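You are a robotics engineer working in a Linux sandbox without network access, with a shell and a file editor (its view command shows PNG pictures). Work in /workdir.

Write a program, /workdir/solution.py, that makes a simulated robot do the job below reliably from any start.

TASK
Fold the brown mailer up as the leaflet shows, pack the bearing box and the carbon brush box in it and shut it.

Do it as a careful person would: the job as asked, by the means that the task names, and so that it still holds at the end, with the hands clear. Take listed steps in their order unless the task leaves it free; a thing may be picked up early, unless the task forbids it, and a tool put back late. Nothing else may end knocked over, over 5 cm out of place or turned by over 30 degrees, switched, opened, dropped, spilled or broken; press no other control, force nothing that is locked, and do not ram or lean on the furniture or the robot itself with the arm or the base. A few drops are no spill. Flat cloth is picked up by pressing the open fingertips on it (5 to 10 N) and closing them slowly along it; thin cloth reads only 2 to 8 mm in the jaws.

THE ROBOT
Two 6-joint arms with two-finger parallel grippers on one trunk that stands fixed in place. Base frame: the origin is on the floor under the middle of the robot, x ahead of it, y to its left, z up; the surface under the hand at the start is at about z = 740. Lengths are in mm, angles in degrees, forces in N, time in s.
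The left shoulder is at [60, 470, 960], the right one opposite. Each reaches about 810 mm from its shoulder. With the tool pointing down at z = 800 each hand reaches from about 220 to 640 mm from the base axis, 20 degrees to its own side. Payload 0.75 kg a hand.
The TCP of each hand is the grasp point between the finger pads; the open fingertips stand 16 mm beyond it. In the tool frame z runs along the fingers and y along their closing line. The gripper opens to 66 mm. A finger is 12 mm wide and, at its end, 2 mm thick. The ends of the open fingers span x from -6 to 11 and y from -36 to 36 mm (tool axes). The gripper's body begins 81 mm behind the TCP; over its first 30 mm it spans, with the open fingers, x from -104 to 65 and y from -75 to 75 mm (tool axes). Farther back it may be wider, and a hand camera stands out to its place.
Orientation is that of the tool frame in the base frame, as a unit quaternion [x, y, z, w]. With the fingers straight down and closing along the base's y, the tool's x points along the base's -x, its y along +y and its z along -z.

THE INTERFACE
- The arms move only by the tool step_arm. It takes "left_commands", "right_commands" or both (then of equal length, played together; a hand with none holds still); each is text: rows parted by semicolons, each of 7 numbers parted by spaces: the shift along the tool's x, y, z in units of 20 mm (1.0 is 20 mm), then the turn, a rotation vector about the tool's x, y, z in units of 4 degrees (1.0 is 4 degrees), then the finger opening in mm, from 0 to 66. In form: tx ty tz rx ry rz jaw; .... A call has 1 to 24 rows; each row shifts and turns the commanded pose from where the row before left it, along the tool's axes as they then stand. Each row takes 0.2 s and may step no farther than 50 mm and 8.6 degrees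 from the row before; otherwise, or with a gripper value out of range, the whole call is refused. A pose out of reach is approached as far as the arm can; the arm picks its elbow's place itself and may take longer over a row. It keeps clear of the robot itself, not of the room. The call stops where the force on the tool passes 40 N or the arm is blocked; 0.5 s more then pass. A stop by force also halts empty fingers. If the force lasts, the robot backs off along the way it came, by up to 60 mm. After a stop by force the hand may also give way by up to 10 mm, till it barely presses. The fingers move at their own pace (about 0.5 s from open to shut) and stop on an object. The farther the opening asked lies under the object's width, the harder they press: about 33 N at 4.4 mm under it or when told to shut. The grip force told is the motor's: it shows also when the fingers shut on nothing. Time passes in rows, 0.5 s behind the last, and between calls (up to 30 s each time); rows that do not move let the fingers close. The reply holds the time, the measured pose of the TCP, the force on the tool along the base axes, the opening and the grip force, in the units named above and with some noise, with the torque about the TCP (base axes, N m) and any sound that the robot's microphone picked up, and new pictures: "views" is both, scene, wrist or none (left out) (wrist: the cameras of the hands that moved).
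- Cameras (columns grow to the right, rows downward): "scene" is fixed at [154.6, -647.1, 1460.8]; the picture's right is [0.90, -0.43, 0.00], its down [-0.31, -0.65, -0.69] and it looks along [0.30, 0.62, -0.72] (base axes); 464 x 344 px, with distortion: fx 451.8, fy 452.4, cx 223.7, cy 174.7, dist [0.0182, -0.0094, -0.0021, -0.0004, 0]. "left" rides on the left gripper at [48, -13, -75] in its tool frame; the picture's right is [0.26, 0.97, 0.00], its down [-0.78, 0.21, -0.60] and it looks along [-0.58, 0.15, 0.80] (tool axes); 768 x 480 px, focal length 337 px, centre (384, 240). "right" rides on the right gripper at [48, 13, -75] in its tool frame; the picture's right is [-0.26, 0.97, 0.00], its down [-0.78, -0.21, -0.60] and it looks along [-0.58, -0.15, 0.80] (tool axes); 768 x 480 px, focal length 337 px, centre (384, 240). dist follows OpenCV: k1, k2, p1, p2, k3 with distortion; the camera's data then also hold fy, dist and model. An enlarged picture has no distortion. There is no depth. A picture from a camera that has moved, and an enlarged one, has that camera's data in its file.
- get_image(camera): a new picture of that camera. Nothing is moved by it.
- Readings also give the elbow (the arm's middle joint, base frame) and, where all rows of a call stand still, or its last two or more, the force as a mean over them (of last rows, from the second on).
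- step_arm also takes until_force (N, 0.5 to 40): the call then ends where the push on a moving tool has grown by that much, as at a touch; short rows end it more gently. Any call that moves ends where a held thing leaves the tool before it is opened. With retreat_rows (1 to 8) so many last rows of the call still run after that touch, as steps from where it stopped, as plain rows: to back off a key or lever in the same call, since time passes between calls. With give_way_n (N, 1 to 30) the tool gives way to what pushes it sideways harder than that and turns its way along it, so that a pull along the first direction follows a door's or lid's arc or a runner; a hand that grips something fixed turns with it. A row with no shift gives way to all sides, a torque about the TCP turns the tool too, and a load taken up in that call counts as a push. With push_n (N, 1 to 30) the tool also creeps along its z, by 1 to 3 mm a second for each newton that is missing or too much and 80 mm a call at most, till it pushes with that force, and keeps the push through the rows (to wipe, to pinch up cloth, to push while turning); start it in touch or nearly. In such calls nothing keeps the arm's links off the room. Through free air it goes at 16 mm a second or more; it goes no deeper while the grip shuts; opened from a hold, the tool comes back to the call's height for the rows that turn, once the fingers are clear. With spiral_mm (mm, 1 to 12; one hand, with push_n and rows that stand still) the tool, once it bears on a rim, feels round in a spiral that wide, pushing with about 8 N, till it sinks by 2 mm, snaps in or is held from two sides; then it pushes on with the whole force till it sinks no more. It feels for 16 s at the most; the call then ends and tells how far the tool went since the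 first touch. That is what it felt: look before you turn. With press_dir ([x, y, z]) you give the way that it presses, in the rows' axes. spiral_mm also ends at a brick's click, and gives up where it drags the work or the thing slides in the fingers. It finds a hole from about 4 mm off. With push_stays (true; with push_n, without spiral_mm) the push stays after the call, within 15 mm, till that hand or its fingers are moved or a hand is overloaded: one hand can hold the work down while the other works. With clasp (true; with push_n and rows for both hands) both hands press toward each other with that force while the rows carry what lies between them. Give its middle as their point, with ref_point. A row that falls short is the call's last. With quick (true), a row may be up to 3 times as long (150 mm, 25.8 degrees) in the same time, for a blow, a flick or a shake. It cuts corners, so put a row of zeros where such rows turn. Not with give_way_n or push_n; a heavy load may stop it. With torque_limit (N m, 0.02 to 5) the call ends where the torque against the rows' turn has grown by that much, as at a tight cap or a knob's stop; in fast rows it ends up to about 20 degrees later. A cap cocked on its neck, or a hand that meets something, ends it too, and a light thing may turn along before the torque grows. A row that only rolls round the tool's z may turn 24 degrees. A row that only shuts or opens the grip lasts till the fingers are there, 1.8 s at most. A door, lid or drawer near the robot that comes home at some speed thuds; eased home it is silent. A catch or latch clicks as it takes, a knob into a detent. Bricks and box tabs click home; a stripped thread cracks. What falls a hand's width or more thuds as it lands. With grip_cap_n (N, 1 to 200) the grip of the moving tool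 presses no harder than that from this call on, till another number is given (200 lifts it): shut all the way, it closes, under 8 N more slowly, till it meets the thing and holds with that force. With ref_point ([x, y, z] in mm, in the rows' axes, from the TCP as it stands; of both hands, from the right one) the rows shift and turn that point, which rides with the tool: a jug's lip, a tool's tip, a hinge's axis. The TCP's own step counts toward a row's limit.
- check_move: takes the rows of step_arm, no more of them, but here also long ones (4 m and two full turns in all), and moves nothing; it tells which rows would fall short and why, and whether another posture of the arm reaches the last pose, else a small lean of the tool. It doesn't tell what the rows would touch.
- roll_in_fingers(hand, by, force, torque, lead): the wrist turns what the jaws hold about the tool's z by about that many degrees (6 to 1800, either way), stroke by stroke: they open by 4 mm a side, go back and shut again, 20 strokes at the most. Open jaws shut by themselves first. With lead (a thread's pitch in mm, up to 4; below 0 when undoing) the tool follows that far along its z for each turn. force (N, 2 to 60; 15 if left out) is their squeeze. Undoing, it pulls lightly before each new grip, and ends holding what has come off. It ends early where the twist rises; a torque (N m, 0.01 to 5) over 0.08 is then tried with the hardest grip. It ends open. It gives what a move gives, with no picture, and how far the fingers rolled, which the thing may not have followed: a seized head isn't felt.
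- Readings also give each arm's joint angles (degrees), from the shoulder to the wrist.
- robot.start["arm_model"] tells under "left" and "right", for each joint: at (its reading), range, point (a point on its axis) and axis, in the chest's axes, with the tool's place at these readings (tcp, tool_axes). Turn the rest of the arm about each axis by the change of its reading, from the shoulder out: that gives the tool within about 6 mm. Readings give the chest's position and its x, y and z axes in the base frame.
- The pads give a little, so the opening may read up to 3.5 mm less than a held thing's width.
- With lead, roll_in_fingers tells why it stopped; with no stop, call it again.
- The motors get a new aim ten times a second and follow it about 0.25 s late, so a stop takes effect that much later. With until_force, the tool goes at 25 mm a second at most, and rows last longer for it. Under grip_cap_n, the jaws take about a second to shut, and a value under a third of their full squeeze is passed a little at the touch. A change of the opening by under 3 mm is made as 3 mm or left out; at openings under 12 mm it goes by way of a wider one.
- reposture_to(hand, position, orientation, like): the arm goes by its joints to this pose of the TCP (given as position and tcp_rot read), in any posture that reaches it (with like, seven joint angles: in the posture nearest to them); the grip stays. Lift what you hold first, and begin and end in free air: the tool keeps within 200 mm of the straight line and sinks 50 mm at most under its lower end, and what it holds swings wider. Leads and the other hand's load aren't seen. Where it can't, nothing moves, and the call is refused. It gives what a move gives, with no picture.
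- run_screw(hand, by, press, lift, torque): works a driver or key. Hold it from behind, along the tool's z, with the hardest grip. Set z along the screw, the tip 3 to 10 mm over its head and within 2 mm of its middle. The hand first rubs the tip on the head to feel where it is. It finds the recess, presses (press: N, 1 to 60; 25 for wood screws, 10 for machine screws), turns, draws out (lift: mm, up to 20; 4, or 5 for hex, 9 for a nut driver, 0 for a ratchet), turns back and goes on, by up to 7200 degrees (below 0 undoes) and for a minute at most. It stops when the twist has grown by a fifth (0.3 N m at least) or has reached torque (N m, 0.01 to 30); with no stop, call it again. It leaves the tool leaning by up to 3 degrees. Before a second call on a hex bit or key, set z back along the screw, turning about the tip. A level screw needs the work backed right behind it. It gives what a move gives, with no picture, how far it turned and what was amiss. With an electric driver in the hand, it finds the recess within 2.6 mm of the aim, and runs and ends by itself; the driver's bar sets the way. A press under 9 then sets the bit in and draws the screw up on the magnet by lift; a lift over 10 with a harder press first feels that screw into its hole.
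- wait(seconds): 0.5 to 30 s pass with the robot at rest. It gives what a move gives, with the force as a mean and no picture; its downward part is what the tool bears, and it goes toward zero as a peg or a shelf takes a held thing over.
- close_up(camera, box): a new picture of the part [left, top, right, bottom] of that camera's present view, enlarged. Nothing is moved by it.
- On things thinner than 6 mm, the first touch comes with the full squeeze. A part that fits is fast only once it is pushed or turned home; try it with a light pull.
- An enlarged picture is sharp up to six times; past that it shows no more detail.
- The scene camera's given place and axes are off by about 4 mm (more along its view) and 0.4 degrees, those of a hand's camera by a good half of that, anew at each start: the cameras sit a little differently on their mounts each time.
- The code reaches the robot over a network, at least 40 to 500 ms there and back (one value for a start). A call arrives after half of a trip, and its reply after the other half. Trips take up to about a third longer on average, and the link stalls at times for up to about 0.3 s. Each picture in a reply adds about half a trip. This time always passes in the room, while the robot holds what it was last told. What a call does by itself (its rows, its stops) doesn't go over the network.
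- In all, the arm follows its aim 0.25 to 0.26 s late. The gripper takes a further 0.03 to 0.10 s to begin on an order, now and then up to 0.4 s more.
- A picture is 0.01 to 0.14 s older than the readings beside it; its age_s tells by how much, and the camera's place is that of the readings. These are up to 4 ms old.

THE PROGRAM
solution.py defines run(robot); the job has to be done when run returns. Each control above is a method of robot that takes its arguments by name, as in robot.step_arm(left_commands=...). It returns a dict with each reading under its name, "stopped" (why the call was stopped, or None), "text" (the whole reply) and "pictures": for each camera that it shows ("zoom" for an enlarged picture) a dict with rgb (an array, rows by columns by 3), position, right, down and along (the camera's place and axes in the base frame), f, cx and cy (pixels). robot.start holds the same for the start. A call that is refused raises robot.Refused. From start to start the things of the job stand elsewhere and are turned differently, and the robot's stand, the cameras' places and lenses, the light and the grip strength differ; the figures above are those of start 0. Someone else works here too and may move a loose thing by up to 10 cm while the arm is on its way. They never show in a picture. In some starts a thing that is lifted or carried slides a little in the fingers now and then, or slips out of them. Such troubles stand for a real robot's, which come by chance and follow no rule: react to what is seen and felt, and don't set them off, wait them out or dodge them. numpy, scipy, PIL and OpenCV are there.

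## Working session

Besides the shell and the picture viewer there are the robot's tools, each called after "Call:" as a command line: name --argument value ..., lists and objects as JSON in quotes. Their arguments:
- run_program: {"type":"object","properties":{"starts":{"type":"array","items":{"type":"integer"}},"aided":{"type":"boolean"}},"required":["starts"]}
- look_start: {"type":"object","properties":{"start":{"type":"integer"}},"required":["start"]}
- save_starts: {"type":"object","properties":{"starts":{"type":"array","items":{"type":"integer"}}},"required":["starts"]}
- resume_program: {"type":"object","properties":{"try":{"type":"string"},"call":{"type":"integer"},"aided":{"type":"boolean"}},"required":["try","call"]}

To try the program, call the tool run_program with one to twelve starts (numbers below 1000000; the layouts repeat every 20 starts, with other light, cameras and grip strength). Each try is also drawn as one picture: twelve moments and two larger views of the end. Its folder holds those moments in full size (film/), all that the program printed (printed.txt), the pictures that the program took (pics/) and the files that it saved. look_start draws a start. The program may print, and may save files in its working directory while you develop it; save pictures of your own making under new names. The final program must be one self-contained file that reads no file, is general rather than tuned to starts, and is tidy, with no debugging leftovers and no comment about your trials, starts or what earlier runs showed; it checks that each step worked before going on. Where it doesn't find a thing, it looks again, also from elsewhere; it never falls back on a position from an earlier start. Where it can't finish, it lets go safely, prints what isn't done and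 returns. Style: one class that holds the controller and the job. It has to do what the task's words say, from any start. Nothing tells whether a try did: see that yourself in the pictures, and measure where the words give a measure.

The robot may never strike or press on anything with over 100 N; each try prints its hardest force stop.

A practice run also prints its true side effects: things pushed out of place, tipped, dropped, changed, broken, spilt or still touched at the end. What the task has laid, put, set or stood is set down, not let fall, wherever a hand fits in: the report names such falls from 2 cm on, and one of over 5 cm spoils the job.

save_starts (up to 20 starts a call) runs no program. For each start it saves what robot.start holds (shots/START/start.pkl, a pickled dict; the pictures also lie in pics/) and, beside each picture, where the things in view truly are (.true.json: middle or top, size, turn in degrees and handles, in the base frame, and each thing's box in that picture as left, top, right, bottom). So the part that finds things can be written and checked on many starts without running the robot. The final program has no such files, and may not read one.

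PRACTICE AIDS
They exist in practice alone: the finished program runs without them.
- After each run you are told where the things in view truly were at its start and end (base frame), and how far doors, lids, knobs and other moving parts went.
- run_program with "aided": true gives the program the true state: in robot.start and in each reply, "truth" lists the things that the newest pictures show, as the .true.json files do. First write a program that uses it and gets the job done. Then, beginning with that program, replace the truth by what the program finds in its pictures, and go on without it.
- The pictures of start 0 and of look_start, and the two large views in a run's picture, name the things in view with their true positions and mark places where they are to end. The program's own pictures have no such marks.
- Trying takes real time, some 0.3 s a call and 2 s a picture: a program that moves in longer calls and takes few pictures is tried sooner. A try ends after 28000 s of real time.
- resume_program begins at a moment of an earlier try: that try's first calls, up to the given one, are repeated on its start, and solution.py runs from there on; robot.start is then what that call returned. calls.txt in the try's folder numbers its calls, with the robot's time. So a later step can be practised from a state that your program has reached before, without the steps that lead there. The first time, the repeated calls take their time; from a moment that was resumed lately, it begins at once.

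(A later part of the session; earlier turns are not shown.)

```bash
cd /workdir; sed -E 's/ (F|B|lfe|lbe|rfe|rbe|lo|lt|li|ro|rt|ri)-?[0-9]+ / /g; s/ (F|B|lfe|lbe|rfe|rbe|lo|lt|li|ro|rt|ri)-?[0-9]+ / /g; s/ tilt 0//' runs/069_start17/dev.txt | cut -c1-170
```

```text
[618] side_wall left lo try0
   644 click, click 
  look 657 t1086 (380,1,-87) off(0.9,-0.8,-0.8) lo89/90 lt95/83
[657] lock_side left try0
  look 672 t1108 (379,4,-87) off(1.1,-1.2,-0.7)
[672] side_wall right ro try0
   698 click, click 
  look 712 t1183 (377,3,-87) off(0.4,0.2,0.2) ro90/90 rt94/82
[712] lock_side right try0
  look 728 t1207 (376,1,-87) off(0.1,-0.2,0.2) ri90/86
   packed? bearing box False truly (-390.1,65.0,-2.2)
   bearing box (420,393,1) off (1.5,1.5,-0.3) age 0
[728] shift try0
  look 746 t1235 (385,0,-88) off(0.8,-0.2,0.2) ri90/86
[746] <lambda> try0
  look 772 t1274 (384,0,-88) off(0.8,-0.4,0.2)
   packed? bearing box True truly (-28.7,2.5,-89.2)
   bearing box (387,30,4) off (-1.1,-0.8,1.3) age 0
   packed? carbon brush box False truly (277.7,32.7,109.8)
   carbon brush box (426,-277,112) off (-2.7,-0.5,-0.3) age 0
[772] <lambda> try0
  look 799 t1314 (384,0,-88) off(0.7,-0.5,0.1)
   packed? carbon brush box True truly (33.5,5.3,90.9)
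   carbon brush box (391,-35,92) off (-0.1,-1.8,-0.7) age 0
[799] tuck T try0
   peek 808 (0,0,58,40) L-0 T-0 lt94 lw1 rw-0 box (-1,1,-0) lF(4,1,24) w0 err(-1,1,2) rF(2,-4,1) w40 err(1,0,0)
   peek 810 (0,0,58,7) L-0 T-0 lt94 lw1 rw-0 box (-1,1,-0) lF(2,1,23) w0 err(-1,1,2) rF(1,-2,1) w7 err(-1,1,0)
   peek 812 (10,20,58,7) L1 T1 lt94 lw1 rw-0 box (-1,1,-0) lF(2,1,22) w0 err(-1,1,2) rF(-2,4,-2) w11 err(0,1,-0)
   peek 814 (40,24,58,7) L2 T32 lt94 lw1 rw-0 box (-1,1,1) lF(2,2,22) w0 err(-1,1,2) rF(-1,1,0) w10 err(-0,-0,1)
   peek 816 (80,24,58,7) L1 T75 lt94 rw-0 box (-1,1,1) lF(2,2,23) w0 err(-1,1,2) rF(1,-0,3) w10 err(-0,0,2)
   peek 818 (115,24,58,7) L-0 T113 lt94 rw-14 box (-1,1,1) lF(1,1,22) w0 err(-1,1,2) rF(3,-6,4) w9 err(-0,1,2)
   820  stopped in row 14 (right hand): the held thing left the tool; the commanded pose is now the measured one
   peek 823 (62,5,58,7) L1 T65 lt94 lw1 rw0 box (-1,1,1) lF(3,4,24) w0 err(-2,0,2) rF(-0,-0,-3) w6 err(1,-1,-3)
   peek 825 (58,0,58,28) L1 T65 lt94 lw1 rw0 box (-1,1,1) lF(2,3,25) w0 err(-2,-0,2) rF(-1,0,-3) w28 err(1,-0,-3)
   peek 827 (58,0,140,28) L1 lt94 lw1 rw0 box (-1,1,1) lF(1,1,24) w0 err(-2,-0,2) rF(-2,3,-3) w28 err(1,-0,-3)
  look 839 t1384 (385,0,-88) off(0.8,-0.1,-0.7) T63/65
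[839] wing right rw try0
   peek 851 (30,36,103,0,70) L5 lt93 rt93 rw15 box (-1,0,1) lF(6,3,28) w0 err(-1,2,2) rF(1,5,-4) w21 err(4,5,-1)
   peek 853 (90,35,104,0,70) lbe90 rbe90 rw89 box (-1,0,1) lF(5,2,26) w0 err(-1,1,2) rF(4,-3,2) w45 err(3,3,0)
   peek 855 (105,33,105,0,70) L-1 lt93 rt93 rw105 box (-1,0,1) lF(5,2,27) w0 err(-1,1,2) rF(4,-4,2) w42 err(1,1,1)
   peek 857 (120,31,106,0,70) L-2 lt93 ri86 rw118 box (-1,0,1) lF(5,3,27) w0 err(-2,1,2) rF(4,-4,2) w32 err(1,1,-1)
   peek 859 (150,30,106,0,70) L-0 T64 lt93 rw150 box (-1,0,1) lF(4,2,27) w0 err(-2,1,2) rF(6,-4,1) w16 err(4,3,0)
  look 873 t1441 (384,1,-88) off(0.0,-0.6,-0.7) rw88/88
[873] wing left lw try0
   peek 885 (30,36,103,0,70) L5 lw15 ri86 rw88 box (-0,1,1) lF(-2,5,-3) w22 err(-4,5,-0) rF(-4,2,27) w0 err(2,-0,0)
   peek 887 (90,35,104,0,70) lo90 lw86 ri86 rw88 box (-0,1,1) lF(-5,-3,2) w44 err(-3,3,0) rF(-5,4,27) w0 err(2,-0,0)
   peek 889 (105,33,105,0,70) L-0 li86 lw104 ri86 box (-0,1,1) lF(-3,-4,1) w42 err(-1,1,-0) rF(-3,3,27) w0 err(2,-1,0)
   peek 891 (120,31,106,0,70) L-2 li86 lw118 ri86 box (-0,1,1) lF(-4,-2,1) w32 err(-1,1,0) rF(-3,2,27) w0 err(3,-1,0)
   peek 893 (150,30,106,0,70) L-0 T64 lw153 ri86 box (-0,1,1) lF(-4,-4,2) w18 err(-3,3,-0) rF(-5,2,26) w0 err(3,-1,0)
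  look 907 t1498 (384,1,-88) off(0.4,-1.2,-0.8) lw89/86
[907] shut L T try0
   peek 918 (25,26,4,34,31) L24 T64 lt93 lw86 rw88 box (-0,0,-0) lF(3,2,18) w0 err(-1,-2,-1) rF(-4,7,-1) w33 err(2,2,-1)
   peek 920 (50,34,0,34,22) L46 T64 lt93 lw87 rw88 box (-1,-1,-0) lF(2,3,16) w0 err(-1,-2,-1) rF(4,-0,1) w33 err(2,2,-0)
   peek 922 (55,11,2,34,1) L51 T65 lt93 lw88 rw88 box (-1,-1,-0) lF(3,2,16) w0 err(-2,-2,-2) rF(-6,5,1) w34 err(1,1,-1)
   peek 924 (56,17,16,34,0) L53 T91 lt93 lw88 rw88 box (-1,-1,-0) lF(2,3,16) w0 err(-2,-2,-2) rF(-5,1,2) w34 err(1,1,1)
   peek 926 (56,22,27,29,0) L53 T121 lt93 lw88 rw88 box (-1,-1,-0) lF(3,3,16) w0 err(-2,-2,-2) rF(-4,-2,3) w29 err(1,3,4)
   peek 928 (65,22,34,29,0) L59 T121 lt93 lw88 rw88 box (-1,-1,-0) lF(2,3,16) w0 err(-2,-2,-2) rF(-1,-2,5) w30 err(1,5,4)
   peek 930 (73,22,39,29,0) L68 T119 lt93 lw88 rw88 box (-1,-1,-0) lF(3,2,16) w0 err(-2,-2,-2) rF(-4,-2,4) w30 err(1,4,4)
   peek 932 (76,22,22,52,0) L74 T102 lt93 lw88 rw88 box (-1,-1,-0) lF(1,1,17) w0 err(-2,-2,-2) rF(4,-0,3) w52 err(3,2,-1)
   peek 934 (84,24,5,56,0) L83 T96 lt93 lw89 rw89 box (-1,-1,-0) lF(1,2,18) w0 err(-2,-2,-2) rF(4,-2,4) w56 err(2,0,-2)
   peek 936 (92,25,0,56,0) L91 T88 lt93 lw89 rw89 box (-1,-1,-0) lF(1,2,16) w0 err(-2,-2,-2) rF(5,-4,6) w55 err(2,-1,-2)
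   peek 939 (92,25,0,56,15) L91 T88 lt93 lw89 rw89 box (-1,-1,-0) lF(1,0,17) w0 err(-2,-3,-2) rF(1,-1,-2) w55 err(2,2,-1)
   peek 941 (92,25,0,56,90) L91 T88 lt93 lw89 rw89 box (-1,-1,-0) lF(1,1,16) w0 err(-2,-3,-2) rF(0,-0,-2) w55 err(0,-1,-0)
  look 952 t1564 (382,1,-88) off(-0.2,-0.5,-0.2) L83/? T92/?
[952] shut L T try1
   peek 963 (25,26,4,34,31) L91 T88 lt93 lw89 rw89 box (-1,1,0) tilt 1 lF(3,3,16) w0 err(-2,0,-1) rF(-5,4,-0) w34 err(-2,-2,0)
   peek 965 (50,34,0,34,22) L91 T88 lt93 lw89 rw89 box (-1,1,0) tilt 1 lF(3,3,17) w0 err(-2,0,-1) rF(6,-4,-1) w34 err(-0,-2,-2)
   peek 967 (55,11,2,34,1) L91 T88 lt93 lw89 rw89 box (-1,1,0) tilt 1 lF(3,2,16) w0 err(-2,0,-1) rF(-5,4,-1) w34 err(1,-0,-4)
   peek 969 (56,17,16,34,0) L91 T88 lt93 lw89 rw89 box (-1,-0,0) tilt 1 lF(2,3,16) w0 err(-2,-0,-1) rF(-5,2,-0) w34 err(2,3,-3)
   peek 971 (56,22,27,29,0) L91 T88 lt93 lw89 rw89 box (-1,-0,0) tilt 1 lF(2,3,15) w0 err(-2,-0,-1) rF(-5,3,-1) w28 err(5,10,-1)
   peek 973 (65,22,34,29,0) L91 T88 lt93 lw89 rw89 box (-1,-0,0) tilt 1 lF(2,3,16) w0 err(-2,-0,-1) rF(-0,1,2) w28 err(5,9,0)
   peek 975 (73,22,39,29,0) L91 T88 lt93 lw89 rw89 box (-1,-0,0) tilt 1 lF(2,3,17) w0 err(-2,-0,-1) rF(-2,0,1) w28 err(6,8,-1)
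   peek 977 (76,22,22,52,0) L91 T88 lt93 lw89 rw89 box (-2,-1,0) lF(3,3,15) w0 err(-2,-1,-1) rF(5,-1,1) w52 err(2,-2,-4)
   peek 979 (84,24,5,56,0) L91 T88 lt93 lw89 rw89 box (-2,-1,0) lF(1,1,16) w0 err(-2,-1,-1) rF(5,-2,0) w56 err(3,-2,-5)
   peek 981 (92,25,0,56,0) L92 T88 lt93 lw89 rw89 box (-2,-1,0) lF(3,4,15) w0 err(-2,-1,-1) rF(9,-6,8) w55 err(2,-2,-2)
   peek 984 (92,25,0,56,15) L92 T88 lt93 lw89 rw89 box (-2,-1,0) lF(-0,2,18) w0 err(-2,-1,-1) rF(-0,-1,-4) w56 err(0,0,-1)
   peek 986 (92,25,0,56,90) L92 T88 lt93 lw89 rw89 box (-2,-1,0) lF(1,2,17) w0 err(-2,-1,-2) rF(-0,-0,-1) w56 err(0,-0,-0)
  look 996 t1631 (380,2,-89) off(0.9,-0.4,-0.6) L84/? T91/?
[996] shut L T try2
   peek 1007 (25,26,4,34,31) L91 T88 lt93 lw89 rw89 box (-1,0,1) lF(1,4,18) w0 err(-2,-1,-1) rF(-5,4,-1) w34 err(-2,-2,0)
   peek 1009 (50,34,0,34,22) L91 T88 lt93 lw89 rw89 box (-1,0,1) lF(2,4,18) w0 err(-2,-2,-1) rF(5,-4,-0) w34 err(-0,-1,-0)
   peek 1011 (55,11,2,34,1) L91 T88 lt93 lw89 rw89 box (-1,0,1) lF(1,3,17) w0 err(-2,-2,-1) rF(-5,4,-1) w34 err(1,-1,-3)
   peek 1013 (56,17,16,34,0) L91 T88 lt93 lw89 rw89 box (-1,0,1) lF(2,3,16) w0 err(-2,-2,-1) rF(-5,3,-0) w34 err(3,3,-3)
   peek 1015 (56,22,27,29,0) L91 T88 lt93 lw89 rw89 box (-1,0,1) lF(2,2,18) w0 err(-2,-2,-1) rF(-5,2,-1) w28 err(6,9,-2)
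   peek 1017 (65,22,34,29,0) L91 T88 lt93 lw89 rw89 box (-1,-1,1) lF(2,2,16) w0 err(-2,-2,-1) rF(-0,1,2) w28 err(6,10,-0)
   peek 1019 (73,22,39,29,0) L91 T88 lt93 lw89 rw89 box (-1,-1,1) lF(2,2,16) w0 err(-2,-2,-1) rF(-1,1,1) w28 err(7,10,-1)
   peek 1021 (76,22,22,52,0) L91 T88 lt93 lw89 rw89 box (-2,-1,1) lF(1,2,16) w0 err(-2,-2,-1) rF(5,-3,1) w52 err(3,-1,-5)
   peek 1023 (84,24,5,56,0) L91 T88 lt93 lw89 rw89 box (-2,-1,1) lF(1,2,16) w0 err(-2,-2,-1) rF(4,-3,0) w56 err(3,-2,-5)
   peek 1025 (92,25,0,56,0) L92 T88 lt93 lw89 rw89 box (-2,-1,1) lF(1,3,15) w0 err(-2,-2,-1) rF(8,-5,6) w55 err(3,-2,-2)
   peek 1028 (92,25,0,56,15) L92 T88 lt93 lw89 rw89 box (-2,-1,1) lF(-0,2,18) w0 err(-2,-2,-1) rF(0,-0,-3) w56 err(1,-0,0)
   peek 1030 (92,25,0,56,90) L92 T88 lt93 lw89 rw89 box (-2,-1,1) lF(1,3,18) w0 err(-2,-2,-1) rF(1,-0,-2) w56 err(-0,0,0)
  look 1040 t1698 (379,3,-89) off(0.7,-0.8,-0.6) L82/? T92/?
[1040] shut L T try3
   peek 1050 (25,26,4,34,31) L91 T88 lt93 lw89 rw89 box (-1,1,1) lF(3,4,16) w0 err(-0,-1,-1) rF(-5,4,-1) w34 err(-2,-2,-0)
   peek 1052 (50,34,0,34,22) L91 T88 lt93 lw89 rw89 box (-1,1,1) lF(3,3,16) w0 err(-1,-1,-1) rF(5,-3,-0) w34 err(-0,-1,-0)
   peek 1054 (55,11,2,34,1) L91 T88 lt93 lw89 rw89 box (-1,1,1) lF(2,3,16) w0 err(-1,-1,-1) rF(-6,4,-1) w34 err(1,-1,-4)
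   peek 1056 (56,17,16,34,0) L91 T88 lt93 lw89 rw89 box (-1,1,1) lF(2,3,15) w0 err(-1,-2,-1) rF(-5,4,-2) w34 err(3,3,-3)
   peek 1058 (56,22,27,29,0) L91 T88 lt93 lw89 rw89 box (-1,1,1) lF(2,2,16) w0 err(-1,-2,-1) rF(-5,3,-2) w30 err(6,9,-1)
   peek 1060 (65,22,34,29,0) L91 T88 lt93 lw89 rw89 box (-1,1,1) lF(3,3,16) w0 err(-1,-2,-1) rF(-1,-0,1) w30 err(6,9,0)
   peek 1062 (73,22,39,29,0) L91 T88 lt93 lw89 rw89 box (-2,1,1) lF(3,3,15) w0 err(-1,-2,-1) rF(-0,0,1) w30 err(7,8,-1)
   peek 1064 (76,22,22,52,0) L91 T88 lt93 lw89 rw89 box (-2,-0,-0) lF(2,1,16) w0 err(-1,-2,-1) rF(4,-2,0) w52 err(3,-2,-4)
   peek 1066 (84,24,5,56,0) L91 T88 lt93 lw89 rw89 box (-2,-0,-0) lF(-0,1,16) w0 err(-1,-2,-1) rF(5,-3,1) w56 err(4,-2,-5)
   peek 1068 (92,25,0,56,0) L92 T88 lt93 lw89 rw89 box (-2,-0,-0) lF(1,1,16) w0 err(-1,-2,-1) rF(8,-5,7) w55 err(3,-2,-2)
   peek 1071 (92,25,0,56,15) L92 T88 lt93 lw89 rw89 box (-2,-0,-0) lF(1,0,16) w0 err(-1,-3,-1) rF(-0,-0,-2) w56 err(0,1,-0)
   peek 1073 (92,25,0,56,90) L92 T88 lt93 lw89 rw89 box (-2,-0,-0) lF(1,0,16) w0 err(-1,-3,-1) rF(1,-2,-2) w56 err(0,-0,-1)
  look 1083 t1764 (378,5,-89) off(0.3,-0.6,0.2) L84/? T90/?
PRINT Stopped, as bending the lid and the tuck didn't work. Not done: shutting the lid.
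cpu 10 time 1764.1 calls 1083
```

```bash
cd /workdir && wc -l src/*.py
```

```text
  274 src/1_head.py
  171 src/2_see.py
  312 src/3_arms.py
  138 src/4_sight.py
  499 src/5_job.py
  101 src/dev_hooks.py
 1495 total
```

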